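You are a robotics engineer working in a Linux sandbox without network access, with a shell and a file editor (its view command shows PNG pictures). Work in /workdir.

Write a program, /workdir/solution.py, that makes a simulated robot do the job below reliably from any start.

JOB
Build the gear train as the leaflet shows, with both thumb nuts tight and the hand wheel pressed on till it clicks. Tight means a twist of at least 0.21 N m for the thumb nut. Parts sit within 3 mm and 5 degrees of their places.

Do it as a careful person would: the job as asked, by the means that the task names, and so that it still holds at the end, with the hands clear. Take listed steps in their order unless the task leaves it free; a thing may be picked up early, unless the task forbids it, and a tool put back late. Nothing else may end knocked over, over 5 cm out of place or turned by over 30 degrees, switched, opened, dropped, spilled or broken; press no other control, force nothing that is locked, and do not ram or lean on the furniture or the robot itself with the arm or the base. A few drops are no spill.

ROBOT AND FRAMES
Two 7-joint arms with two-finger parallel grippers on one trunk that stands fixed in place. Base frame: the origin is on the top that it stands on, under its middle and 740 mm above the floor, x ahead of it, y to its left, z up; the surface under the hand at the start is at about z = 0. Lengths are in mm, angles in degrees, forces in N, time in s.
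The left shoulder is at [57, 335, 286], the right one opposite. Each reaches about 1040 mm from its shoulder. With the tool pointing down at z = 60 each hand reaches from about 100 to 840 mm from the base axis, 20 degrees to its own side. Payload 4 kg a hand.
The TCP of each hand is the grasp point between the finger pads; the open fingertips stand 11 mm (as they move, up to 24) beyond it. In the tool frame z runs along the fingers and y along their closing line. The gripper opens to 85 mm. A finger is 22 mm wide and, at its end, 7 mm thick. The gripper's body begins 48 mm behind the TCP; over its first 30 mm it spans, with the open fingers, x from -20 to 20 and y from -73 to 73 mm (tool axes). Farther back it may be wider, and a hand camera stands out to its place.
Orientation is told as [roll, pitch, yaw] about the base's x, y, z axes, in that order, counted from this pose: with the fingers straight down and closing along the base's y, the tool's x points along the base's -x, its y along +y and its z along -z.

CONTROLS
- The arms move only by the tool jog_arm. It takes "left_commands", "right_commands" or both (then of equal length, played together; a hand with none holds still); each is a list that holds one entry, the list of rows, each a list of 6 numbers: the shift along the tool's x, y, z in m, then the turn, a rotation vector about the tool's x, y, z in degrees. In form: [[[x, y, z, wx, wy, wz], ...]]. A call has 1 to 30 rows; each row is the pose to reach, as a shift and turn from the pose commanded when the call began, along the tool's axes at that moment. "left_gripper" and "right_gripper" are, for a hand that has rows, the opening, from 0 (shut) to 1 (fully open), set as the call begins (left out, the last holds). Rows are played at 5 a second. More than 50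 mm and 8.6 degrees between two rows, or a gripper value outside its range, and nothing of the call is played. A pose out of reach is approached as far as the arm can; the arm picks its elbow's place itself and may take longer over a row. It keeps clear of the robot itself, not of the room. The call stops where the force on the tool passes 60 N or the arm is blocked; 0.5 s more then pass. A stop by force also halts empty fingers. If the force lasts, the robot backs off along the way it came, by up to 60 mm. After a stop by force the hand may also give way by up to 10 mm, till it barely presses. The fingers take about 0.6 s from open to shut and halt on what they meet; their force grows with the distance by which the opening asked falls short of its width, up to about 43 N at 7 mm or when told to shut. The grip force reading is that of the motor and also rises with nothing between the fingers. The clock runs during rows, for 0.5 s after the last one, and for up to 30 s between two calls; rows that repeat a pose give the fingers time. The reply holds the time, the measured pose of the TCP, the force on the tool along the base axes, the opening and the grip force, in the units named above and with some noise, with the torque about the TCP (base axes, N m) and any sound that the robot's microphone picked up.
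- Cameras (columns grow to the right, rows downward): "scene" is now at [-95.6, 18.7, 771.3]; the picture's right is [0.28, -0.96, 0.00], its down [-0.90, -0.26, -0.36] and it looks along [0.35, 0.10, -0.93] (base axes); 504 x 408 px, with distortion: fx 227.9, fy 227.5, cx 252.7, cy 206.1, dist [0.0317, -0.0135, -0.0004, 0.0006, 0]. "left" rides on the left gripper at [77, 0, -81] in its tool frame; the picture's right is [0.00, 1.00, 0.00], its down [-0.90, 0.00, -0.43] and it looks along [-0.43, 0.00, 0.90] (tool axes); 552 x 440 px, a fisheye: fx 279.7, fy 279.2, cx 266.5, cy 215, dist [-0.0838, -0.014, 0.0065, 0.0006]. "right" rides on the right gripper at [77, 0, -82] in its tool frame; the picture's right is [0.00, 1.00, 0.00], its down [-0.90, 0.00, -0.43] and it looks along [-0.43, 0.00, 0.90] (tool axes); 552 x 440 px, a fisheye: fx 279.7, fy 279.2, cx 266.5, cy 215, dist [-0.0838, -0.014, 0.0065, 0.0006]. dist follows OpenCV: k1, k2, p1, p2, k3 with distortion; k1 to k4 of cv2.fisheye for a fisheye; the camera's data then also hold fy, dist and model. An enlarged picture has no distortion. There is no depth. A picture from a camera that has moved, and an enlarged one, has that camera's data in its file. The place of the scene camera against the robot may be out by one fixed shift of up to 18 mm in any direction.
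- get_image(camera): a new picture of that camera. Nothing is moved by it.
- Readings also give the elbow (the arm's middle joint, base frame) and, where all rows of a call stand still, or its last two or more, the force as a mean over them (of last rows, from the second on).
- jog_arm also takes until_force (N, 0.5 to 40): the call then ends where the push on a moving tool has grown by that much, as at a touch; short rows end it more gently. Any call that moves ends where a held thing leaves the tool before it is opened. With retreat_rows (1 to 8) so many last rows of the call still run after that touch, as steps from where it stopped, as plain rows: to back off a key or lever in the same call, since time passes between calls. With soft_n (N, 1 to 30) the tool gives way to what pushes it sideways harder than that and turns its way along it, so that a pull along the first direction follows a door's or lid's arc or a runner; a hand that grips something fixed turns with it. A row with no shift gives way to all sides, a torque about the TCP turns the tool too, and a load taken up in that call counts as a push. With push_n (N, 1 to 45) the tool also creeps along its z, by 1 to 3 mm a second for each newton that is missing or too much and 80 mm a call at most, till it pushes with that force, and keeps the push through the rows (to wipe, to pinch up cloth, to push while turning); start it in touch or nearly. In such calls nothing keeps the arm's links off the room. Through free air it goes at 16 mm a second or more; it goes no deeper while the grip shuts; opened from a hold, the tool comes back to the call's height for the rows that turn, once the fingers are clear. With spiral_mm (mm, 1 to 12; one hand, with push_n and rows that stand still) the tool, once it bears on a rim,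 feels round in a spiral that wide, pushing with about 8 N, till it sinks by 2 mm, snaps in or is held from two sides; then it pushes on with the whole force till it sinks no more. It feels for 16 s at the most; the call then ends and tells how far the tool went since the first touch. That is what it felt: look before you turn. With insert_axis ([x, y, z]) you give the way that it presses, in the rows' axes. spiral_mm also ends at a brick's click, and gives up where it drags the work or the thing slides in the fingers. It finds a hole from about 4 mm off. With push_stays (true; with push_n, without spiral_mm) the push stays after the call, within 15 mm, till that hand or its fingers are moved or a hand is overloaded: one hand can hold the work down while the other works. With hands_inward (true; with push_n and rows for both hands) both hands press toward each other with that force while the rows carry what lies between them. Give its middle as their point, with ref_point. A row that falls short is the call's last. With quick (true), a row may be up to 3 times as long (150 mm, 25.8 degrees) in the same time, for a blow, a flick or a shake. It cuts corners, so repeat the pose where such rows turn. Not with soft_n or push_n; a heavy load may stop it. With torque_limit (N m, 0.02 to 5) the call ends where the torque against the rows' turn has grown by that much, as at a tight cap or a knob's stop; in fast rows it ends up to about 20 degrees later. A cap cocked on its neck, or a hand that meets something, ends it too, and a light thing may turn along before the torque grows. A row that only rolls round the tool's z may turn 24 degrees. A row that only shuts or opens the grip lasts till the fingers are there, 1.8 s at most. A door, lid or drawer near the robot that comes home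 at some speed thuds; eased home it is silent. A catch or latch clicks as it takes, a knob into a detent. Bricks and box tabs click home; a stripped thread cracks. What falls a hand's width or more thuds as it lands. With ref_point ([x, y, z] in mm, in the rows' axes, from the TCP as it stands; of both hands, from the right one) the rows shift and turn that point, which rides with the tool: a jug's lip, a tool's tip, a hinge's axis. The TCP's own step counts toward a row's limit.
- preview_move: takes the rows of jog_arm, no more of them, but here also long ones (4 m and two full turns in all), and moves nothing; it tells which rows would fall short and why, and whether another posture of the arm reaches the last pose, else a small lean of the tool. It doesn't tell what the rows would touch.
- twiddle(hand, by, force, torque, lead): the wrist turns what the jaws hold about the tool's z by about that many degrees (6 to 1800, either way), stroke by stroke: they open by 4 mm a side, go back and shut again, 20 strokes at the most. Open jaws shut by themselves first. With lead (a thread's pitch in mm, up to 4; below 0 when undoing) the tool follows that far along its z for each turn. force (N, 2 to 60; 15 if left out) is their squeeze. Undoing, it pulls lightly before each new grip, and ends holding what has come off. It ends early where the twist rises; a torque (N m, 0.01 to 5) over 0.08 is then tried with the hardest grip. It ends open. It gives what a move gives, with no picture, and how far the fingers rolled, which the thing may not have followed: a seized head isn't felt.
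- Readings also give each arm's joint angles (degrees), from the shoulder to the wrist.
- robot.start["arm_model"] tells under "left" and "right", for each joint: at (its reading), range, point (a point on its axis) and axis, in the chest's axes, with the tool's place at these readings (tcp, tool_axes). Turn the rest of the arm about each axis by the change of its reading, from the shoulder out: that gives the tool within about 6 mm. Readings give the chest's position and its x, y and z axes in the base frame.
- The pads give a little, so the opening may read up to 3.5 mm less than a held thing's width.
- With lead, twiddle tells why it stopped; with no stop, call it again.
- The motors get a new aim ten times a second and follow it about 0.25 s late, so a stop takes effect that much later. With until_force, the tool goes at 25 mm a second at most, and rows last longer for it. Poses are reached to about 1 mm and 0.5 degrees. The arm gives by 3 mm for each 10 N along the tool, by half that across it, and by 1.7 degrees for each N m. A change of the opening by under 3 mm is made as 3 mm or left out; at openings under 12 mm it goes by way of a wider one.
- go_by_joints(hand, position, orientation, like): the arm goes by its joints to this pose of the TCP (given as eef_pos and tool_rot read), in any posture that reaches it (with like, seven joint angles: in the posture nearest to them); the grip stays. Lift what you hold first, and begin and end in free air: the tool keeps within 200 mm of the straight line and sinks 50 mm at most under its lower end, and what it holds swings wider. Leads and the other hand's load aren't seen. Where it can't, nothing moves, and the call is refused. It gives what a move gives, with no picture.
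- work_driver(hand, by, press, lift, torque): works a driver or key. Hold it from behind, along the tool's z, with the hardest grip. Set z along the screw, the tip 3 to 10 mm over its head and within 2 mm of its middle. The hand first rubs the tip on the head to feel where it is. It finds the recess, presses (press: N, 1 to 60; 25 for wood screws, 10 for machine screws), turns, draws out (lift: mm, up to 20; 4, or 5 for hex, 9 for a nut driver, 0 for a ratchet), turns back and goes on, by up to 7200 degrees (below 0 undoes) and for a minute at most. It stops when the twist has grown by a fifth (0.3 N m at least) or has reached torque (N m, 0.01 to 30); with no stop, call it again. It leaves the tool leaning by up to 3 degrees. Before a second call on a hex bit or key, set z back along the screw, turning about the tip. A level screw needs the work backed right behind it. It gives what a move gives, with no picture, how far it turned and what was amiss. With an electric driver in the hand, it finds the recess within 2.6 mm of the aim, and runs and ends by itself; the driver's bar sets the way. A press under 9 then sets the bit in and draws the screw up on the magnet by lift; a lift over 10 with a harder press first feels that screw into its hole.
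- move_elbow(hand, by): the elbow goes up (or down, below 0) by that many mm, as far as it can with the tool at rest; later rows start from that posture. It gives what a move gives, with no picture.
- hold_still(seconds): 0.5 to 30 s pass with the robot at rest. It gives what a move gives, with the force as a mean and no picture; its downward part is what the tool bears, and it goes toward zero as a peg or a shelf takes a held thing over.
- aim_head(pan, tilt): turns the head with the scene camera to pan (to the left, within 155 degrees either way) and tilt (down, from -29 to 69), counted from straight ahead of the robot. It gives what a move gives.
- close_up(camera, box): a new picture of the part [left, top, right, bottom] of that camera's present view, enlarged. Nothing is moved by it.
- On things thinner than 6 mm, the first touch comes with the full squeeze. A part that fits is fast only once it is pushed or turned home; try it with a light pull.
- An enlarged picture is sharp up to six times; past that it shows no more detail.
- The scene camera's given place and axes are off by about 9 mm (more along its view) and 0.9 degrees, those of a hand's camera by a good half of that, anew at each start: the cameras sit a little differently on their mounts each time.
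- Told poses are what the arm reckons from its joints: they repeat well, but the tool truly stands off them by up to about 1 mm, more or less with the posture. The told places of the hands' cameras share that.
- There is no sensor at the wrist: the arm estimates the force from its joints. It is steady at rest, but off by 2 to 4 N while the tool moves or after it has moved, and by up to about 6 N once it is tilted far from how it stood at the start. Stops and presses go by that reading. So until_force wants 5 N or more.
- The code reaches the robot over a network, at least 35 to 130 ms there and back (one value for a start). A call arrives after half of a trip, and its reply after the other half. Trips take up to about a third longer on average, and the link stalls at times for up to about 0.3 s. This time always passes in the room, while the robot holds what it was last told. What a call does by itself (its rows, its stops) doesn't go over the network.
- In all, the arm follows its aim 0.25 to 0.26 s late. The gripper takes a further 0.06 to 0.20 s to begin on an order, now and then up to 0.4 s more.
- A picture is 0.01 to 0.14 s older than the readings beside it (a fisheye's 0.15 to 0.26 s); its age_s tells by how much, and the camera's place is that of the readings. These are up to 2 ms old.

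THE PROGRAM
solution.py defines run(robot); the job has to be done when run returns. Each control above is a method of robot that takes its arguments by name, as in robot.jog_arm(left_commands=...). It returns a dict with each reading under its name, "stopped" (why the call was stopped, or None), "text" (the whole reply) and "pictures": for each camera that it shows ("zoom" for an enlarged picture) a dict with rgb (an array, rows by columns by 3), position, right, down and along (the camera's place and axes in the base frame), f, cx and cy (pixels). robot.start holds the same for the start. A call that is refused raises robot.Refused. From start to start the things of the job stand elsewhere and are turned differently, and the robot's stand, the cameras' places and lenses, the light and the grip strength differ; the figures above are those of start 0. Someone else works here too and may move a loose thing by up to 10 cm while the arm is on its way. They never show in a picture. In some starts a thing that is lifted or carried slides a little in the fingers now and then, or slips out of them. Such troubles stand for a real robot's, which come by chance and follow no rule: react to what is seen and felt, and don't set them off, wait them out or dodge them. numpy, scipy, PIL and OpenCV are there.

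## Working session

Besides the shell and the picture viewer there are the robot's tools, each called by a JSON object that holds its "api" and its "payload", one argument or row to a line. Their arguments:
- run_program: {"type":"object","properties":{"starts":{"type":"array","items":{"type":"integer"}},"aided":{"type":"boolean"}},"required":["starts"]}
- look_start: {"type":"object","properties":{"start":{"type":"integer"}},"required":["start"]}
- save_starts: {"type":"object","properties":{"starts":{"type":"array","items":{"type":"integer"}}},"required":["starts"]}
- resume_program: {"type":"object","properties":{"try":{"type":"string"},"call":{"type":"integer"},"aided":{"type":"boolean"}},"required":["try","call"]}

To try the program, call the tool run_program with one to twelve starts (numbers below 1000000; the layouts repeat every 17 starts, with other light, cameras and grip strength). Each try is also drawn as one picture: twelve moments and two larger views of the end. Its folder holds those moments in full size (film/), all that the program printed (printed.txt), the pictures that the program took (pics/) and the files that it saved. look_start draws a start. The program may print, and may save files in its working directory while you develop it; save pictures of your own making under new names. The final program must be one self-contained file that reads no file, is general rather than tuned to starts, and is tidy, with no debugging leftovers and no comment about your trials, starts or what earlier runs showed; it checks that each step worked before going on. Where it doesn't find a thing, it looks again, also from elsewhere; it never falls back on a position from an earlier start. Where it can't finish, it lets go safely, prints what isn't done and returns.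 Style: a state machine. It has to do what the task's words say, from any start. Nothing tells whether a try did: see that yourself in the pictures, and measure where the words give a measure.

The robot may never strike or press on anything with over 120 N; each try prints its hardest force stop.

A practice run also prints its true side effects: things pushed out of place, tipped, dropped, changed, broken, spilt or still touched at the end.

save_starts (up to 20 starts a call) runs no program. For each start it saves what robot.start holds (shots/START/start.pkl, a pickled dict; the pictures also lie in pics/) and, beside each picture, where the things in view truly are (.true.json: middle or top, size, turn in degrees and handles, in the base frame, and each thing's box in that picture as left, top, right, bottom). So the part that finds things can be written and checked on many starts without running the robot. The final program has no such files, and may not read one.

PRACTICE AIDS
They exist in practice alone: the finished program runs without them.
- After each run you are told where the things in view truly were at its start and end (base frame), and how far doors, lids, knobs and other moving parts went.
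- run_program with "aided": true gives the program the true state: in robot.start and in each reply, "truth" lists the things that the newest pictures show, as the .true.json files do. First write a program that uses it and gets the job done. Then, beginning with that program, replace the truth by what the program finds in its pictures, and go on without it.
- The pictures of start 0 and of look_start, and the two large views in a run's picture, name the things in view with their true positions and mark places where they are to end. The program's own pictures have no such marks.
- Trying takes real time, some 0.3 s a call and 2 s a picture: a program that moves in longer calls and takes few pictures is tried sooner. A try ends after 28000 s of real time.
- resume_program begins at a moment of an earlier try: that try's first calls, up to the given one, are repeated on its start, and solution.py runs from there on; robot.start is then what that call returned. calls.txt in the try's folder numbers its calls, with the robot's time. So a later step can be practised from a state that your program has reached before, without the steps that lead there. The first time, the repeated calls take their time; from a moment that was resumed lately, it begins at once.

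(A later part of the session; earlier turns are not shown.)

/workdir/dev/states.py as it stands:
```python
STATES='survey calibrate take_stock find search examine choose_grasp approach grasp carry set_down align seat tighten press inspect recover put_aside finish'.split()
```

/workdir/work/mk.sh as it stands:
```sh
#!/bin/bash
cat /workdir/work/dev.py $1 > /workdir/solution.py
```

```bash
cd /workdir; wc -l src/*.py; cat mk.sh
```

```text
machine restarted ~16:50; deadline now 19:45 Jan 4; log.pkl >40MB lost
dev/fault.py (./mk.sh log dev/fault.py): drops parts on purpose; work/fake.replay(L,i) -> bench,eyes,sight
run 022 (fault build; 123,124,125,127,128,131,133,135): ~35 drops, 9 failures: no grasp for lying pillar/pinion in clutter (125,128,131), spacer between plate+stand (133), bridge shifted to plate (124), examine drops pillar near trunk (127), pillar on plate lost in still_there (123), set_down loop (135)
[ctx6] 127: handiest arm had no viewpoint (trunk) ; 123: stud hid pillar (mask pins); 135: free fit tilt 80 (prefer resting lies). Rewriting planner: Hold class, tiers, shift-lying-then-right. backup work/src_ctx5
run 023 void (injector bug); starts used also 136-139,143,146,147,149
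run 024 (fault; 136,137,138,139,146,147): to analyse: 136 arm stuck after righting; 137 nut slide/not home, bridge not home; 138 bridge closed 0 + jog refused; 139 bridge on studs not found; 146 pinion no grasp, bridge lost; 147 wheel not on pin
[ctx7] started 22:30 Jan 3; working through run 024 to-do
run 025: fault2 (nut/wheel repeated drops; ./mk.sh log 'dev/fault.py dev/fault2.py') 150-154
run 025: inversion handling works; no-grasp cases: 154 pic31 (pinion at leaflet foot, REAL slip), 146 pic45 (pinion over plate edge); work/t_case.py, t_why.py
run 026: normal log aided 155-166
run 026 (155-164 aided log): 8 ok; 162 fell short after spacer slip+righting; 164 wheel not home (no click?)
  265 src/10_model.py
   47 src/20_view.py
  232 src/25_sight.py
  239 src/30_arm.py
  206 src/40_room.py
  298 src/50_plan.py
  321 src/60_eyes.py
  353 src/70_task.py
 1961 total
#!/bin/bash
# mk.sh aid | log | final
cd /workdir
case $1 in
 aid) cat src/[1-5]*.py src/7*.py dev/aid.py dev/states.py dev/log.py > solution.py;;
 log) cat src/*.py dev/states.py dev/log.py $2 > solution.py;;
 final) cat src/*.py > solution.py;;
esac
python3 -m pyflakes solution.py 2>/dev/null | head; python3 -c "import ast;ast.parse(open('/workdir/solution.py').read())"; wc -l solution.py
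```

```bash
cd /workdir; cat src/10_model.py src/20_view.py
```

```text
"""Builds the gear train of the leaflet with a two-armed robot, as a state machine.

Lengths are in mm, angles in degrees and forces in N, all in the robot's base frame.
A hand pose is (x, y, z, heading, lean): the heading points to the hand's camera side,
and the lean tips the fingers toward that side. A placement is (x, y, z, yaw).
"""
import copy
import functools
import itertools
import math
import re
from dataclasses import dataclass, field, replace

import cv2
import numpy as np
from scipy.ndimage import map_coordinates
from scipy.spatial.transform import Rotation

# ---------------------------------------------------------------------------- the kit


@dataclass(frozen=True)
class Kind:
    name: str
    colours: tuple
    profile: tuple      # (radius, bottom, top) of each round section, from the foot up
    width: float        # across the place where it is held
    grip: float         # height of the fingertips over its foot while it is held
    safe_tilt: float    # from which it surely settles back on its foot
    falls: tuple = ()   # the tilts at which it may come to rest on a level top

    @property
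    def height(self):
        return max(top for _, _, top in self.profile)

    @property
    def radius(self):
        return max(radius for radius, _, _ in self.profile)

    @property
    def centre(self):
        """The height of its centre of mass."""
        radii, bottoms, tops = np.transpose(self.profile)
        return np.average((bottoms + tops) / 2, weights=radii ** 2 * (tops - bottoms))


RED = Kind("red gear", ("red",), ((23, 0, 8), (7.5, 8, 40)),
           width=15, grip=14, safe_tilt=40, falls=(90, 121))
YELLOW = Kind("yellow gear", ("yellow",), ((12, 0, 10), (23, 10, 18), (7.5, 18, 40)),
              width=15, grip=22, safe_tilt=40, falls=(40, 90, 131))
GREEN = Kind("green gear", ("green",), ((12, 0, 10), (23, 10, 18), (7.5, 18, 30)),
             width=15, grip=21.5, safe_tilt=55, falls=(90, 151, 180))
SPACER = Kind("short spacer", ("grey", "white"), ((7.5, 0, 10),),
              width=15, grip=1.8, safe_tilt=20, falls=(90,))
PINION = Kind("blue pinion", ("blue",), ((7.5, 0, 40), (11.5, 20, 28), (5.8, 40, 64)),
              width=12, grip=42, safe_tilt=7, falls=(73, 103))
PILLAR = Kind("long pillar", ("black", "murky"), ((9, 0, 43),),
              width=18, grip=15, safe_tilt=9, falls=(90,))
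BRIDGE = Kind("bearing bridge", ("white",), ((13, 0, 6),),
              width=26, grip=-3, safe_tilt=5)
NUT = Kind("thumb nut", ("orange",), ((8, 0, 3), (13, 3, 15)),
           width=28, grip=2.5, safe_tilt=20, falls=(90, 180))
WHEEL = Kind("hand wheel", ("purple",), ((10, 0, 10), (16.5, 10, 22)),
             width=35, grip=6, safe_tilt=15, falls=(55, 90, 180))
TEETH_OUT = 1.12            # teeth and lobes stand so far out, relative to the profiles


@dataclass(frozen=True)
class Step:
    kind: Kind
    station: float      # along the row of pins
    seat: float         # height of the part's foot once it is home
    entry: float        # height of its foot where it meets its pin
    let_go: float       # height of its foot at which the hand is done lowering it
    meshes: bool = False


STEPS = (
    Step(RED, -54, 12, 63, 12),
    Step(YELLOW, -18, 12, 63, 12, meshes=True),
    Step(SPACER, 18, 12, 63, 33),
    Step(GREEN, 18, 22, 63, 22, meshes=True),
    Step(PINION, 54, 12, 46, 12, meshes=True),
    Step(PILLAR, -98, 10, 73, 10),
    Step(PILLAR, 98, 10, 73, 10),
    Step(BRIDGE, 0, 53, 76, 53),
    Step(NUT, -98, 59, 73, 66),
    Step(NUT, 98, 59, 73, 66),
    Step(WHEEL, 54, 66, 76, 67),
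)

PLATE_HALF = (127.5, 46.0)
PLATE_TOP = 10.0
PINS = ((-98, 73), (-54, 63), (-18, 63), (18, 63), (54, 46), (98, 73))     # station and top
PIN_RADIUS = 4.0
BRIDGE_HALF = (112.0, 13.0)
BRIDGE_RING = 54.0
STAND_OFFSET = 85.0         # from the row of pins to the bridge on its stand
STAND_HALF = (72.0, 16.0)
STAND_POST = 46.0
STAND_TOP = 16.0
RACK_OFFSET = (220.0, 28.0, 0.0)    # of the small plate with pegs
RACK_HALF = (71.0, 17.0)
RACK_TOP = 6.0
RACK_PEGS = (-48.0, 0.0, 48.0)
LEAFLET_HALF_WIDTH = 211.0
LEAFLET_DEPTH = 190.0
LEAFLET_RIDGE = (150.0, 260.0)  # behind and above the middle of its front edge
TOOTH_HEIGHT = 10.0
THREAD_LEAD = 1.25

# ---------------------------------------------------------------------------- geometry

TOOL_DOWN = np.diag([-1.0, 1.0, -1.0])
UP = np.array([0.0, 0.0, 1.0])
BALL = np.array([way / np.linalg.norm(way) for way in itertools.product((-1, 0, 1), repeat=3)
                 if any(way)])


class Setback(Exception):
    """An action did not go as planned."""


def cheapest(options, cost):
    """The options whose cost is not endless, the cheapest first."""
    costs = [cost(option) for option in options]
    return [options[i] for i in np.argsort(costs, kind="stable") if costs[i] < math.inf]


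def wrap(angle):
    return (angle + 180.0) % 360.0 - 180.0


def direction(angle):
    return np.array([math.cos(math.radians(angle)), math.sin(math.radians(angle)), 0.0])


def bearing(vector):
    vector = np.asarray(vector)
    return np.degrees(np.arctan2(vector[..., 1], vector[..., 0]))


def distance(a, b):
    """Distance as seen from above."""
    return math.hypot(a[0] - b[0], a[1] - b[1])


def to_base(placement, points):
    """Points given in a placed thing's own frame, in the base frame."""
    axes = np.array([direction(placement[3]), direction(placement[3] + 90), UP])
    return np.asarray(points, float) @ axes + placement[:3]


def to_local(placement, points):
    axes = np.array([direction(placement[3]), direction(placement[3] + 90), UP])
    return (np.asarray(points, float) - placement[:3]) @ axes.T


def attitude(poses):
    """The tool's axes (as columns) at one pose or at many."""
    poses = np.asarray(poses, float)
    angles = np.stack([poses[..., 4], poses[..., 3] + 180.0], -1)
    return Rotation.from_euler("yz", angles, degrees=True).as_matrix() @ TOOL_DOWN


def at_height(pose, z):
    return np.array([pose[0], pose[1], z, *pose[3:]])


def subdivide(waypoints, step, turn):
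    """Poses along the waypoints, without the first, at most so far apart."""
    poses = []
    for a, b in zip(waypoints, waypoints[1:]):
        change = b - a
        count = max(1, math.ceil(np.linalg.norm(change[:3]) / step),
                    math.ceil(np.linalg.norm(change[3:]) / turn))
        poses += [a + change * (i + 1) / count for i in range(count)]
    return np.array(poses)


def disc(centre, radius, count=24):
    angles = np.linspace(0, 2 * np.pi, count, endpoint=False)
    return np.asarray(centre, float) + radius * np.c_[np.cos(angles), np.sin(angles), 0 * angles]


def cylinder(centre, radius, bottom, top):
    return np.concatenate([disc((*centre[:2], z), radius) for z in (bottom, top)])


def grid(xs, ys, z=0.0):
    return np.array([(x, y, z) for x in xs for y in ys], float)


def rectangle(half, z, count=2):
    """Points round a level rectangle, so many on each side."""
    corners = np.array([(1, 1), (-1, 1), (-1, -1), (1, -1), (1, 1)]) * half
    sides = [np.linspace(a, b, count - 1, endpoint=False) for a, b in zip(corners, corners[1:])]
    return np.c_[np.concatenate(sides), np.full(4 * (count - 1), z)]


def slab(half, bottom, top, count=2):
    return np.concatenate([rectangle(half, z, count) for z in (bottom, top)])


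@functools.cache
def shape(kind):
    """The convex pieces of a part, each as points in the part's own frame."""
    if kind is BRIDGE:
        return [slab(BRIDGE_HALF, 0, kind.height, 7)]
    return [cylinder((0, 0), *section) for section in kind.profile]


@dataclass(eq=False)
class Part:
    kind: Kind
    foot: np.ndarray    # the middle of its underside
    yaw: float = 0.0    # the way that it tilts; of the bridge, the way to its ring
    tilt: float = 0.0
    quality: float = 1.0    # how well it matched the picture that showed it
    checked: bool = False   # whether a look from several sides has told how it lies

    def place(self, points):
        turn = Rotation.from_euler("yz", [self.tilt, self.yaw], degrees=True)
        return np.asarray(points, float) @ turn.as_matrix().T + self.foot

    @property
    def solids(self):
        return [self.place(solid) for solid in shape(self.kind)]

    @property
    def points(self):
        return np.concatenate(self.solids)

    @property
    def middle(self):
        return self.place((0, 0, self.kind.centre))

    @property
    def bottom(self):
        return self.points[:, 2].min()

    @property
    def fallen(self):
        return abs(self.tilt) > 12

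    @property
    def toppled(self):
        return self.fallen and self.kind is not BRIDGE

    @property
    def colours(self):
        """A toppled nut shows its brass neck."""
        return self.kind.colours + (("yellow",) if self.kind is NUT and self.toppled else ())

    @property
    def directed(self):
        """Whether its yaw matters."""
        return self.fallen and self.tilt < 168 or self.kind is BRIDGE

    def moved(self, shift, yaw=0.0, tilt=0.0):
        """The part as it lies after a shift and a turn about its middle."""
        turned = replace(self, yaw=self.yaw + yaw, tilt=self.tilt + tilt)
        return replace(turned, foot=self.foot + shift + self.middle - turned.middle)


# ---------------------------------------------------------------------------- pictures


class View:
    """A picture with its camera; the mount corrects the camera's told place and axes."""

    def __init__(self, picture, mount=np.zeros(6)):
        self.picture = picture
        self.rgb = picture["rgb"]
        self.focal = np.array([picture["f"], picture.get("fy", picture["f"])])
        self.centre = np.array([picture["cx"], picture["cy"]])
        u, _, vt = np.linalg.svd([picture["right"], picture["down"], picture["along"]])
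        self.told_axes = u @ vt
        self.remount(mount)

    def remount(self, mount):
        self.position = self.picture["position"] + mount[:3] @ self.told_axes
        self.axes = Rotation.from_rotvec(mount[3:], degrees=True).as_matrix().T @ self.told_axes
        return self

    def project(self, points):
        local = (np.asarray(points, float) - self.position) @ self.axes.T
        across, depth = local[..., :2], local[..., 2:]
        if self.picture.get("model") == "fisheye":
            radius = np.linalg.norm(across, axis=-1, keepdims=True) + 1e-9
            angle = np.arctan2(radius, depth)
            bent = angle * np.polyval([*self.picture["dist"][3::-1], 1.0], angle ** 2)
            return across * bent / radius * self.focal + self.centre
        return across / np.maximum(depth, 1.0) * self.focal + self.centre

    def on_level(self, pixels, z):
        """Where the rays through pixels of an enlarged picture meet a height."""
        slopes = (np.asarray(pixels, float) - self.centre) / self.focal
        rays = slopes @ self.axes[:2] + self.axes[2]
        return self.position + rays * ((z - self.position[2]) / rays[..., 2:])


def enlarge(link, name, whole, points, spread=1.5):
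    """An enlarged picture of the part of a camera's whole view that holds the points."""
    pixels = np.clip(whole.project(points), whole.centre - spread * whole.focal,
                     whole.centre + spread * whole.focal)
    size = np.array(whole.rgb.shape[1::-1])
    low, high = np.clip(pixels.min(0), 0, size - 24), np.clip(pixels.max(0), 24, size)
    box = [int(edge) for edge in (*low, *np.maximum(high, low + 24))]
    return link("close_up", camera=name, box=box)["pictures"]["zoom"]
```

```bash
cd /workdir; cat src/25_sight.py
```

```text
# ---------------------------------------------------------------------------- outlines

WOOD_SHARES = (0.435, 0.345, 0.22)      # of red, green and blue in the table's colour
NEUTRAL = (0.24, 0.30, 0.46)
PALETTE = {     # relative to the table's colour: the three shares, least and most brightness
    "wood": ((0.333, 0.333, 0.333), 0.62, 1.5),
    "murky": ((0.333, 0.333, 0.333), 0.0, 0.42),
    "red": ((0.57, 0.19, 0.24), 0.12, 0.9),
    "orange": ((0.50, 0.30, 0.20), 0.25, 1.2),
    "yellow": ((0.41, 0.42, 0.17), 0.2, 1.3),
    "green": ((0.15, 0.49, 0.36), 0.1, 0.9),
    "blue": ((0.12, 0.23, 0.65), 0.2, 1.2),
    "purple": ((0.21, 0.17, 0.62), 0.2, 1.3),
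    "black": ((0.28, 0.31, 0.41), 0.0, 0.33),
    "grey": (NEUTRAL, 0.6, 1.15),
    "white": (NEUTRAL, 1.55, 9.0),
}


def pixels_like(rgb, colour, tolerance):
    """The lit pixels that have about the hue of a colour, and their share of the picture."""
    pixels = cv2.blur(rgb, (5, 5))[::4, ::4].reshape(-1, 3).astype(float)
    total = pixels.sum(1) + 1
    gaps = np.linalg.norm(pixels / total[:, None] - np.divide(colour, sum(colour)), axis=1)
    alike = (gaps < tolerance) & (total > 110)
    return pixels[alike], alike.mean()


def wood_colour(rgb, before=None):
    """The table's colour in a picture; as it was before, if too little of it shows.

    In a camera's first picture, whatever its cast, it is the warmest of the common colours.
    """
    if before is None:
        pixels, _ = pixels_like(rgb, WOOD_SHARES, 0.13)
        before = pixels[np.argsort(pixels[:, 2] / pixels[:, 0])[len(pixels) // 6]]
    for _ in range(3):
        pixels, share = pixels_like(rgb, before, 0.04)
        if share > 0.08:
            before = np.median(pixels, 0)
    return before


def holes(mask):
    """The small gaps in a mask."""
    _, labels, boxes, _ = cv2.connectedComponentsWithStats(np.uint8(~mask))
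    return (boxes[:, cv2.CC_STAT_AREA] < mask.size / 50)[labels] & ~mask


def hulls(mask):
    """The convex hulls of those patches of a mask that fill most of theirs."""
    filled = np.zeros(mask.shape, np.uint8)
    for outline in cv2.findContours(np.uint8(mask), cv2.RETR_EXTERNAL, cv2.CHAIN_APPROX_SIMPLE)[0]:
        hull = cv2.convexHull(outline)
        if cv2.contourArea(outline) > cv2.contourArea(hull) / 2:
            cv2.fillConvexPoly(filled, hull, 1)
    return filled > 0


class Sight(View):
    """A view whose pixels are sorted by colour, and of which some are hidden by known things."""

    def __init__(self, picture, mount, wood):
        super().__init__(picture, mount)
        relative = cv2.GaussianBlur(self.rgb.astype(np.float32), (0, 0), 0.8) / wood
        relative = (relative + 0.08 * np.array(NEUTRAL)).astype(np.float32)
        shares, level = relative / relative.sum(2, keepdims=True), np.log(relative.mean(2))
        self.gaps = {}
        for name, (own, least, most) in PALETTE.items():
            excess = level - np.clip(level, math.log(least + 1e-3), math.log(most))
            self.gaps[name] = np.hypot(np.linalg.norm(shares - np.float32(own), axis=2),
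                                       0.2 * excess)
        self.maps = {}
        self.hidden = np.zeros(self.rgb.shape[:2], bool)

    def likeness(self, colours):
        """From 1 on these colours to -1 on the others."""
        if colours not in self.maps:
            own = np.min([self.gaps[name] for name in colours], 0)
            other = np.min([gap for name, gap in self.gaps.items() if name not in colours], 0)
            likeness = np.clip(2 * (other - own) / (other + own + 0.01), -1, 1)
            if colours == PILLAR.colours:
                sheen = self.gaps["grey"] == other
                likeness[sheen & hulls(likeness > 0)] = 1
            if "wood" not in colours:
                likeness[holes(likeness > 0)] = 1
            self.maps[colours] = likeness
        return np.where(self.hidden, 0, self.maps[colours])

    def scale(self, point):
        """Pixels to the mm at a point."""
        return self.focal[0] / max((point - self.position) @ self.axes[2], 20.0)

    def sample(self, image, pixels):
        return map_coordinates(image, [pixels[..., 1], pixels[..., 0]], order=1)

    def cover(self, solids, margin=0.0):
        """The pixels that convex solids cover."""
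        mask = np.zeros(self.rgb.shape[:2], np.uint8)
        for solid in solids:
            ahead = solid[(solid - self.position) @ self.axes[2] > 15]
            if len(ahead) > 2:
                hull = cv2.convexHull(np.int32(np.round(self.project(ahead) * 8)))
                cv2.fillConvexPoly(mask, hull, 1, shift=3)
                if margin:
                    width = min(100, round(2 * margin * self.scale(ahead.mean(0))))
                    cv2.polylines(mask, [hull], True, 1, max(1, width), shift=3)
        return mask > 0

    def without(self, solids, margin=0.0):
        """This sight with some more things hidden."""
        sight = copy.copy(self)
        sight.hidden = self.hidden | self.cover(solids, margin)
        return sight

    def share_seen(self, solids):
        points = np.concatenate(solids)
        points = (points + points.mean(0)) / 2
        if np.min((points - self.position) @ self.axes[2]) < 30:
            return 0.0
        return self.sample(np.float32(~self.hidden), self.project(points)).mean()

    def agreement(self, colours, solids):
        """How well a patch of colour and the solids overlap, from 0 to 1, their very edge aside."""
        inside = self.cover(solids)
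        width = 2 * max(1, round(0.7 * self.scale(solids[0].mean(0)))) + 1
        edge = cv2.morphologyEx(np.uint8(inside), cv2.MORPH_GRADIENT, np.ones((width, width))) > 0
        counted = self.cover(solids, 8.0) & ~edge & ~self.hidden
        inside, patch = inside[counted], self.likeness(colours)[counted] > 0
        return (inside & patch).sum() / ((inside | patch).sum() + 1)

    def match(self, pattern, places, yaws):
        """The placement at which a pattern best shows, and how well, from -1 to 1.

        The pattern pairs colours with the points of a thing that should show them.
        """
        scores = np.zeros((len(yaws), len(places)))
        for colours, points in pattern:
            likeness = self.likeness(colours)
            for row, yaw in zip(scores, yaws):
                placed = places[:, None] + to_base((0, 0, 0, yaw), points)
                row += self.sample(likeness, self.project(placed)).mean(1) / len(pattern)
        turn, place = np.unravel_index(scores.argmax(), scores.shape)
        return np.array([*places[place], yaws[turn]]), scores.max()

    def patches(self, colours, z):
        """The middle pixel of each whole patch of these colours, and its area at a height."""
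        mask = self.likeness(colours) > 0
        if colours == PILLAR.colours:       # the fringe of a hidden dark thing is no patch
            mask = self.maps[colours] > 0
        _, labels, boxes, middles = cv2.connectedComponentsWithStats(np.uint8(mask))
        cut = {0, *labels[[0, -1]].ravel(), *labels[:, [0, -1]].ravel()}
        whole = set(np.unique(labels[~self.hidden])) - cut
        return [(pixel, area / self.scale(self.on_level(pixel, z)) ** 2)
                for label, (pixel, area) in enumerate(zip(middles, boxes[:, cv2.CC_STAT_AREA]))
                if area > 20 and label in whole]


class Trace:
    """Points along the outline of some solids, each with where that edge shows in a picture."""

    def __init__(self, sight, likeness, solids, reach):
        points = np.concatenate(solids)
        pixels = sight.project(points)
        self.sight, self.scale = sight, sight.scale(points.mean(0))
        blends, normals, first = [], [], 0
        for solid in solids:
            own = np.float32(pixels[first:first + len(solid)])
            corners = first + cv2.convexHull(own, returnPoints=False).ravel()
            sides = pixels[np.roll(corners, -1)] - pixels[corners]
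            lengths = np.r_[0, np.cumsum(np.linalg.norm(sides, axis=1))]
            marks = np.arange(0, lengths[-1], max(self.scale, lengths[-1] / 200))
            side, share = np.divmod(np.interp(marks, lengths, np.arange(len(lengths))), 1)
            side = side.astype(int) % len(corners)
            blends.append(np.c_[corners[side], np.roll(corners, -1)[side], share])
            normals.append(sides[side, ::-1] * (1, -1) / np.diff(lengths)[side, None])
            first += len(solid)
        self.blends, self.normals = np.concatenate(blends), np.concatenate(normals)
        self.find_edges(likeness, sight.cover(solids), self.pixels(points), reach * self.scale)

    def pixels(self, points):
        a, b = points[self.blends[:, :2].T.astype(int)]
        return self.sight.project(a + (b - a) * self.blends[:, 2:])

    def find_edges(self, likeness, covered, outline, reach):
        steps = np.linspace(-1, 1, 41) * max(reach, 3.0)
        profiles = self.sight.sample(likeness, outline[:, None]
                                     + steps[:, None] * self.normals[:, None])
        sums = np.cumsum(profiles, 1)
        last, rows = np.minimum(sums.argmax(1), len(steps) - 2), np.arange(len(outline))
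        inner, outer = profiles[rows, last], profiles[rows, last + 1]
        offsets = steps[last] + (steps[1] - steps[0]) * inner / np.maximum(inner - outer, 1e-6)
        good = (inner > 0) & (outer < 0) & (sums[rows, last] > 2)
        good &= sums[rows, last] - sums[:, -1] > 2
        good &= self.sight.sample(np.float32(covered), outline + 2.5 * self.normals) < 0.5
        self.edges = (outline + offsets[:, None] * self.normals)[good]
        self.blends, self.normals = self.blends[good], self.normals[good]

    def misses(self, points):
        return ((self.pixels(points) - self.edges) * self.normals).sum(1) / self.scale


def fit(sights, colours, solids_at, spreads, reaches):
    """The changes, of about these spreads, that lay the solids' outline on the edges of a colour.

    Each round looks for edges within its reach. The outline may be wider or narrower all round.
    """
    likenesses = [sight.likeness(colours) for sight in sights]
    changes = np.zeros(len(spreads))
    stiffness = np.diag(1 / np.r_[spreads, 0.7] ** 2)
    for reach in reaches:
        solids = solids_at(changes)
        traces = [Trace(sight, likeness, solids, reach)
                  for sight, likeness in zip(sights, likenesses) if sight.share_seen(solids)]

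        def misses(values):
            points = np.concatenate(solids_at(values))
            return np.concatenate([[]] + [trace.misses(points) for trace in traces])

        base = misses(changes)
        slopes = [(misses(changes + nudge) - base) / 0.05 for nudge in 0.05 * np.eye(len(changes))]
        slopes = np.array([*slopes, np.ones(len(base))])
        weights = np.ones(len(base))
        for _ in range(5):
            step = -np.linalg.solve(slopes * weights @ slopes.T + stiffness,
                                    slopes * weights @ base + stiffness @ np.r_[changes, 0])
            weights = 1 / (1 + ((base + step @ slopes) / (reach / 3)) ** 2) ** 2
        changes = changes + step[:-1]
    solids_at(changes)
    return changes
```

```bash
cd /workdir; cat src/30_arm.py src/40_room.py
```

```text
# ---------------------------------------------------------------------------- the arms

FULL_OPENING = 85.0
PAD_HALF_WIDTH = 11.0
TRAVEL_HEIGHT = 128.0       # of the TCP, with the empty fingers over everything but the leaflet
PARK_HEIGHT = 320.0
WRIST_TURN_LIMIT = 150.0
WRIST_RANGE = (258.0, 720.0)  # from the shoulder to the wrist's centre
EASY_REACH = 470.0
UPPER_ARM, FOREARM = 421.0, 314.0
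RESTING_JOINTS = [-80.0, 8.0, 0.0, 92.0, 0.0, 80.0, 0.0]
TOUCH_FORCE = 9.0
ROW_TURN = 7.5
STILL = [0.0] * 6


def finger_reach(opening):
    """How far the fingertips stand beyond the TCP."""
    return math.sqrt(57.15 ** 2 - (opening / 2 - 6) ** 2) - 33.15


def hand_spheres(opening):
    """Spheres (x, y, z, radius) in the tool frame that cover the hand and the wrist."""
    tip, pad = finger_reach(opening), opening / 2
    finger = [(x, pad + 3.5, tip - 4, 4) for x in (-8, -3, 3, 8)]
    finger += [(x, pad + 7, tip - rise, 7.5) for x in (-5, 5) for rise in (13, 22, 31)]
    finger += [(x, pad + 12 + (42 - pad) * k, tip - 42 - 24 * k, 11 + 6 * k)
               for x in (-6, 6) for k in (0, 0.33, 0.67, 1)]
    finger += [(0, 54, -72, 23), (0, 22, -72, 27), (60, 22, -152, 31)]
    middle = [(0, 0, -112, 42), (-42, 0, -100, 26), (50, 0, -105, 25), (84, 0, -99, 27)]
    middle += [(0, 0, -rise, 50) for rise in range(150, 311, 40)]
    return np.array(finger + [(x, -y, z, r) for x, y, z, r in finger] + middle, float)


class Link:
    """Calls the robot and keeps its newest readings."""

    def __init__(self, robot):
        self.robot = robot
        self.readings = robot.start
        self.sounds = []

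    def __call__(self, control, **arguments):
        try:
            reply = getattr(self.robot, control)(**arguments)
        except self.robot.Refused as refusal:
            raise Setback(f"{control} was refused: {refusal}") from refusal
        if "left_eef_pos" in reply:
            self.readings = reply
        self.sounds += re.findall(r"heard: (.*)", reply["text"])
        return reply


class Arm:
    def __init__(self, link, side):
        self.link, self.side = link, side
        self.sign = 1.0 if side == "left" else -1.0
        start = link.robot.start
        model = start["arm_model"][side]
        joints = np.array(model["point"])
        self.shoulder = np.array([*joints[0, :2], joints[1, 2]]) + start["chest position"]
        self.hand_length = np.linalg.norm(model["tcp"] - joints[5])
        self.mount = np.zeros(6)    # the camera's shift and turn from where it is told to be
        self.plate = None           # the plate's placement as this arm sees it
        self.rest = np.array([*(self.shoulder + 370 * direction(80 * self.sign))[:2],
                              PARK_HEIGHT, 80 * self.sign, 0.0])
        self.parked = False
        self.way_back = []          # along the way that it last took
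        self.camera = start["pictures"][side]
        self.camera_pose = self.axes.T @ np.array(
            [self.camera["position"] - self.position]
            + [self.camera[axis] for axis in ("right", "down", "along")]).T

    def reading(self, name):
        return self.link.readings[f"{self.side}_{name}"]

    @property
    def position(self):
        return np.array(self.reading("eef_pos"), float)

    @property
    def axes(self):
        turn = Rotation.from_euler("xyz", self.reading("tool_rot"), degrees=True)
        return turn.as_matrix() @ TOOL_DOWN

    @property
    def opening(self):
        return self.reading("gripper_width")

    @property
    def squeezing(self):
        """Whether the fingers press on something between them."""
        return self.opening > 4 and self.reading("grasp_force") > 5

    @property
    def pose(self):
        """The present pose, with its heading wound as the wrist's last joint is."""
        position, axes = self.position, self.axes
        heading = bearing(axes[:, 1]) + 90.0
        lean = math.degrees(math.asin(axes[:, 2] @ direction(heading)))
        wound = self.azimuth(position) - self.sign * self.reading("joint angles")[6]
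        return np.array([*position, wound + wrap(heading - wound), lean])

    @property
    def solids(self):
        """The links and the hand, as convex solids."""
        wrist = self.position - self.hand_length * self.axes[:, 2]
        joints = (self.shoulder * (1, 1, 0), self.shoulder, self.reading("elbow"), wrist,
                  self.position)
        return [np.concatenate([end + radius * BALL for end in ends])
                for radius, *ends in zip((50, 65, 55, 75), joints, joints[1:])]

    def azimuth(self, points):
        return bearing(np.asarray(points)[..., :2] - self.shoulder[:2])

    def wound(self, point, heading, lean=0.0):
        """A pose whose heading is wound so that the wrist's last joint allows it."""
        azimuth = self.azimuth(point)
        return np.array([*point[:3], azimuth + wrap(heading - azimuth), lean])

    def wrist_turn(self, poses):
        return np.abs(np.asarray(poses)[..., 3] - self.azimuth(poses))

    def in_range(self, poses, spare=0.0):
        """A quick test of reach; the robot's own preview has the last word.

        The upper arm must never stand upright, since the shoulder may flip over there.
        """
        poses = np.atleast_2d(poses)
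        wrists = poses[:, :3] - self.hand_length * attitude(poses)[:, :, 2] - self.shoulder
        spans = np.linalg.norm(wrists, axis=1)
        return np.min([spans - WRIST_RANGE[0], WRIST_RANGE[1] - spans,
                       np.linalg.norm(wrists[:, :2], axis=1) - 150,
                       np.linalg.norm(wrists - UPPER_ARM * UP, axis=1) - FOREARM - 20]) > spare

    def swing(self, start, end):
        """Waypoints from one pose to another, on an arc round the shoulder."""
        first, last = ([distance(pose, self.shoulder), self.azimuth(pose), *pose[2:]]
                       for pose in (start, end))
        arc = np.linspace(first, last, 2 + int(abs(last[1] - first[1]) / 25))[1:]
        return [np.array([*(self.shoulder + reach * direction(azimuth))[:2], *rest])
                for reach, azimuth, *rest in arc]

    def rows(self, poses):
        axes = self.axes
        shifts = (poses[:, :3] - self.position) @ axes / 1000.0
        turns = Rotation.from_matrix(axes.T @ attitude(poses)).as_rotvec(degrees=True)
        for before, turn in zip(turns, turns[1:]):      # keep on turning past half a turn
            whole = 360.0 * turn / (np.linalg.norm(turn) + 1e-9)
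            turn += whole * round((before - turn) @ whole / 360.0 ** 2)
        return np.hstack([shifts, turns]).tolist()

    def reaches(self, waypoints):
        poses = subdivide([self.pose, *waypoints], 1000.0, 40.0)
        poses = poses[::-math.ceil(len(poses) / 30)][::-1]
        reply = self.link("preview_move", **{f"{self.side}_commands": [self.rows(poses)]})
        return "fall short" not in reply["text"]

    def jog(self, rows, opening=None, **options):
        options[f"{self.side}_commands"] = [rows]
        if opening is not None:
            options[f"{self.side}_gripper"] = min(1.0, opening / FULL_OPENING)
        self.parked = False
        return self.link("jog_arm", **options)

    def take(self, way, step=36.0, opening=None):
        start, self.way_back = self.pose, []
        self.follow(way, step, opening)
        self.way_back = [*way[::-1], start]

    def follow(self, waypoints, step=36.0, opening=None):
        """Moves through free air, and makes sure of having arrived."""
        poses = subdivide([self.pose, *waypoints], step, ROW_TURN)
        for batch in np.array_split(poses, math.ceil(len(poses) / 20)):
            if not self.arrives(batch, opening):
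                rest = subdivide([self.pose, batch[-1]], step, ROW_TURN)
                if len(rest) > 2 or not self.arrives(rest, opening):
                    raise Setback(f"the {self.side} arm fell short")

    def arrives(self, poses, opening):
        rows = self.rows(poses)
        stopped = self.jog(rows + rows[-1:], opening)["stopped"]
        if stopped:
            raise Setback(f"the {self.side} arm was {stopped.split(';')[0]}")
        return np.linalg.norm(self.position - poses[-1, :3]) < 5

    def settle(self, pose):
        """Moves to a pose nearby and trims what the arm misses it by."""
        self.follow([pose])
        for _ in range(2):
            error = pose - self.pose
            if math.hypot(*error[:2]) > 0.6 or abs(error[3]) > 0.3:
                self.follow([self.pose + 0.6 * error])

    def rise(self, z):
        if self.position[2] < z - 1:
            self.follow([at_height(self.pose, z)])

    def lower(self, z, force=TOUCH_FORCE):
        """Goes straight down to a height; tells whether a touch ended that."""
        down = self.axes.T @ UP * (z - self.position[2])
        count = min(29, max(1, math.ceil(np.linalg.norm(down) / 4)))
        rows = [[*(down * (i + 1) / count / 1000.0), 0.0, 0.0, 0.0] for i in range(count)]
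        return bool(self.jog(rows + rows[-1:], until_force=force)["stopped"])

    def raise_elbow(self):
        """Undoes the sideways drift of the elbow that long moves bring."""
        _, lift, twist = self.reading("joint angles")[:3]
        if abs(twist) > 35 and lift > 5:
            self.link("move_elbow", hand=self.side, by=300)

    def park(self):
        """At the resting place there is room to set a flipped shoulder right."""
        if self.reading("joint angles")[1] < 0:
            self.link("go_by_joints", hand=self.side, position=self.reading("eef_pos"),
                      orientation=self.reading("tool_rot"), like=RESTING_JOINTS)
        self.raise_elbow()
        self.parked = True

    def twist(self, by, torque):
        """Turns a nut down; tells whether the torque was reached."""
        stopped = self.link("twiddle", hand=self.side, by=by, force=15, torque=torque,
                            lead=THREAD_LEAD)["stopped"]
        if stopped and "rose to the torque" not in stopped:
            raise Setback(f"the turning stopped: {stopped}")
        return bool(stopped)

    def set_opening(self, opening):
        self.jog([STILL] * 4, opening)

    def picture(self, points):
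        """An enlarged picture of the points from the hand's camera."""
        self.link("hold_still", seconds=0.5)
        offset, right, down, along = (self.axes @ self.camera_pose).T
        whole = dict(self.camera, position=self.position + offset, right=right, down=down,
                     along=along)
        return enlarge(self.link, self.side, View(whole, self.mount), points, 0.8)


# ---------------------------------------------------------------------------- the bench

TRUNK_RADIUS = 52.0
ARM_BASE_RADIUS = 52.0
BRACKET = slab((80, 22), 70, 150) - (25, 0, 0)     # on the trunk, for the head's pole
FLATS = (((0, 0, 0), PLATE_HALF, PLATE_TOP), ((0, STAND_OFFSET, 0), STAND_HALF, RACK_TOP),
         (RACK_OFFSET, RACK_HALF, RACK_TOP))


def block(centre, top, radius=0.0, half=(0.0, 0.0), yaw=0.0):
    """An upright prism over a rectangle that is grown by a radius."""
    return [centre[0], centre[1], yaw, half[0], half[1], radius, top]


def part_blocks(part, margin):
    if not part.directed:
        return [block(part.foot, part.foot[2] + top + margin, radius * TEETH_OUT + margin)
                for radius, _, top in part.kind.profile]
    blocks = []
    for solid in part.solids:
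        centre = solid.mean(0)
        half = np.abs(to_local(np.array([*centre, part.yaw]), solid)).max(0)
        blocks.append(block(centre, centre[2] + half[2] + margin, margin, half, part.yaw))
    return blocks


def beyond(first, second):
    """The distance from a corner's region, given the distances beyond its two sides."""
    outside = np.hypot(np.maximum(first, 0), np.maximum(second, 0))
    return outside + np.minimum(np.maximum(first, second), 0)


def clearances(blocks, points):
    """How far each point is from the nearest block; below 0 inside it."""
    x, y, yaw, half_x, half_y, radius, top = np.asarray(blocks, float).T
    cos, sin = np.cos(np.radians(yaw)), np.sin(np.radians(yaw))
    dx, dy = points[..., 0, None] - x, points[..., 1, None] - y
    beside = beyond(np.abs(dx * cos + dy * sin) - half_x, np.abs(dy * cos - dx * sin) - half_y)
    return beyond(beside - radius, points[..., 2, None] - top).min(-1)


def clearance(blocks, body, poses):
    """How near a body of spheres in the tool frame comes to the blocks at these poses."""
    poses = np.atleast_2d(poses)
    centres = np.einsum("pij,sj->psi", attitude(poses), body[:, :3]) + poses[:, None, :3]
    return (clearances(blocks, centres) - body[:, 3]).min()


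@dataclass
class Bench:
    """Where things stand, as last seen."""

    arms: list
    plate: np.ndarray = None
    leaflet: np.ndarray = None      # the middle of its front edge; its own y runs backward
    parts: list = field(default_factory=list)   # the loose ones
    mounted: list = field(default_factory=list)
    tiles: list = field(default_factory=list)   # the head's last sights of the table
    measured: bool = False      # whether the hands' cameras have made these places exact

    def wanted(self):
        """The kinds of the parts that are still to be mounted, the widest first."""
        kinds = dict.fromkeys(step.kind for step in STEPS[len(self.mounted):])
        return sorted(kinds, key=lambda kind: -kind.radius)

    def loose(self, kind):
        return [part for part in self.parts if part.kind is kind]

    def holds(self, point):
        """Whether a point lies in the work area, which ends at the leaflet."""
        return (distance(point, self.plate) < 600 and point[0] > -130
                and to_local(self.leaflet, point)[1] < 110)

    def floor(self, point):
        """The height of the flat thing under a point."""
        local = to_local(self.plate, point)
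        for middle, half, top in FLATS:
            if np.all(np.abs(local - middle)[:2] < half):
                return top
        return 0.0

    def rests_plainly(self, part):
        """Whether a part is where one picture is enough to tell how it lies."""
        if part.kind is BRIDGE:
            return distance(part.foot, to_base(self.plate, (0, STAND_OFFSET, 0))) < 15
        return not part.fallen and part.foot[2] < RACK_TOP + 1

    def is_table(self, point):
        """Whether the head has seen bare table all round a point."""
        points = np.concatenate([disc(point, radius) for radius in (8, 18, 28)])
        return any(tile.sample(tile.likeness(("wood",)), tile.project(points)).min() > 0
                   for tile in self.tiles)

    def pins(self):
        return [to_base(self.plate, cylinder((station, 0), PIN_RADIUS, PLATE_TOP, top))
                for station, top in PINS]

    def fixtures(self):
        """The plate, the stand and the rack with its pegs, as convex solids."""
        solids = [slab(half, 0, top) + middle for middle, half, top in FLATS]
        solids += [slab((6, STAND_HALF[1]), 0, STAND_TOP + 6) + (s, STAND_OFFSET, 0)
                   for s in (-STAND_POST, STAND_POST)]
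        solids += [cylinder((s, 0), 4, 0, 20) + RACK_OFFSET for s in RACK_PEGS]
        return [to_base(self.plate, solid) for solid in solids]

    def scenery(self):
        """The leaflet and the robot's feet, as convex solids."""
        tent = np.concatenate([LEAFLET_FACE, LEAFLET_FACE * (1, 0, 0) + (0, LEAFLET_DEPTH, 0)])
        return [to_base(self.leaflet, tent), cylinder((0, 0), TRUNK_RADIUS - 5, 0, 60), BRACKET,
                *(cylinder(arm.shoulder, ARM_BASE_RADIUS - 5, 0, 150) for arm in self.arms)]

    def fixture_blocks(self, margin):
        pieces = [(middle, top, 0, half) for middle, half, top in FLATS]
        pieces += [((station, 0, 0), top, PIN_RADIUS, (0, 0)) for station, top in PINS]
        pieces += [((s, STAND_OFFSET, 0), STAND_TOP + 6, 1, (6, STAND_HALF[1]))
                   for s in (-STAND_POST, STAND_POST)]
        pieces += [(np.add(RACK_OFFSET, (s, 0, 0)), 22, PIN_RADIUS, (0, 0)) for s in RACK_PEGS]
        return [block(to_base(self.plate, middle), top, radius + margin, half, self.plate[3])
                for middle, top, radius, half in pieces]

    def standing_blocks(self, tight=False):
        """The robot's own feet, the leaflet as a stair, and whatever lies behind the leaflet."""
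        blocks = [block((0, 0), 1000, TRUNK_RADIUS)]
        blocks += [block(arm.shoulder, arm.shoulder[2], ARM_BASE_RADIUS) for arm in self.arms]
        if self.leaflet is not None:
            back, top = LEAFLET_RIDGE
            margin = 1 if tight else 10 if self.measured else 30
            for share in np.linspace(0, 1, 14, endpoint=False):
                half = (LEAFLET_HALF_WIDTH, (LEAFLET_DEPTH - share * back) / 2)
                centre = to_base(self.leaflet, (0, LEAFLET_DEPTH - half[1], 0))
                blocks.append(block(centre, top * (share + 1 / 14) + margin, margin, half,
                                    self.leaflet[3]))
            behind = to_base(self.leaflet, (0, LEAFLET_DEPTH + 500, 0))
            blocks.append(block(behind, top, 0, (1000, 500), self.leaflet[3]))
        return blocks

    def blocks(self, without=None, tight=False):
        """All that is in the way; tight blocks leave only the margin of the hand's spheres."""
        others = [part for part in self.parts + self.mounted if part is not without]
        return (self.standing_blocks(tight) + self.fixture_blocks(-0.5 if tight else 1.5)
                + [piece for part in others for piece in part_blocks(part, -0.5 if tight else 3)])

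    def give_way_to(self, arm):
        for other in self.arms:
            if other is not arm and not other.parked:
                other.rise(TRAVEL_HEIGHT)
                self.travel(other, other.rest, opening=FULL_OPENING)
                other.park()

    def routes(self, arm, start, end, body, without=None):
        """Ways between two poses that keep the body clear, in one swing or by one corner."""
        blocks = self.blocks(without)
        least = min(4.0, clearance(blocks, body, [start, end]) - 0.5)
        spots = [start[:2], end[:2]]
        spots += [(arm.shoulder + reach * direction(arm.sign * angle))[:2]
                  for reach in range(270, 661, 65) for angle in range(-90, 91, 12)]
        corners = [arm.wound((*spot, high[2]), like[3], like[4])
                   for spot in spots for like in (end, start)
                   for high in sorted((start, end), key=lambda pose: -pose[2])]
        corners.sort(key=lambda c: round(distance(start, c) + distance(c, end) - c[2] / 4))
        direct = [arm.swing(start, end)] if abs(start[2] - end[2]) < 80 else []
        cornered = (arm.swing(start, corner) + arm.swing(corner, end) for corner in corners
                    if arm.wrist_turn(corner) < WRIST_TURN_LIMIT)
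        for way in itertools.chain(direct, cornered):
            poses = subdivide([start, *way], 15.0, 8.0)
            if arm.in_range(poses, spare=-6) and clearance(blocks, body, poses) >= least:
                yield way

    def way_to(self, arm, end, body=None, opening=None):
        arm.raise_elbow()
        if body is None:
            body = np.vstack([hand_spheres(width) for width in (arm.opening, opening or 0)])
        ways = itertools.islice(self.routes(arm, arm.pose, end, body), 12)
        return next(filter(arm.reaches, ways), None)

    def travel(self, arm, end, body=None, step=36.0, opening=None):
        """An empty hand that finds no way on first goes back the way it came."""
        way = self.way_to(arm, end, body, opening)
        if not way and body is None and arm.way_back:
            arm.take(arm.way_back)
            way = self.way_to(arm, end, body, opening)
        if not way:
            raise Setback(f"no clear way for the {arm.side} arm")
        arm.take(way, step, opening)

    def handiest(self, point):
        return cheapest(self.arms, lambda arm: abs(distance(arm.shoulder, point) - EASY_REACH))

    def visit(self, arm, point, turns, heights=(TRAVEL_HEIGHT, 180.0)):
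        """Takes the open hand to places from which its camera sees a point; yields at each."""
        for turn, z in zip(turns, itertools.cycle(heights)):
            heading = arm.azimuth(point) + turn
            offset = (point - 35 * direction(heading) - arm.shoulder) * (1, 1, 0)
            reach = np.clip(np.linalg.norm(offset), 275, 680)
            place = arm.shoulder + reach * direction(bearing(offset))
            pose = arm.wound((*place[:2], z), heading)
            if (distance(pose, point) > 260 or arm.wrist_turn(pose) > WRIST_TURN_LIMIT
                    or clearance(self.blocks(), hand_spheres(FULL_OPENING), pose) < 15):
                continue
            self.give_way_to(arm)
            way = self.way_to(arm, pose, opening=FULL_OPENING)
            if way:
                arm.take(way, opening=FULL_OPENING)
                yield pose
```

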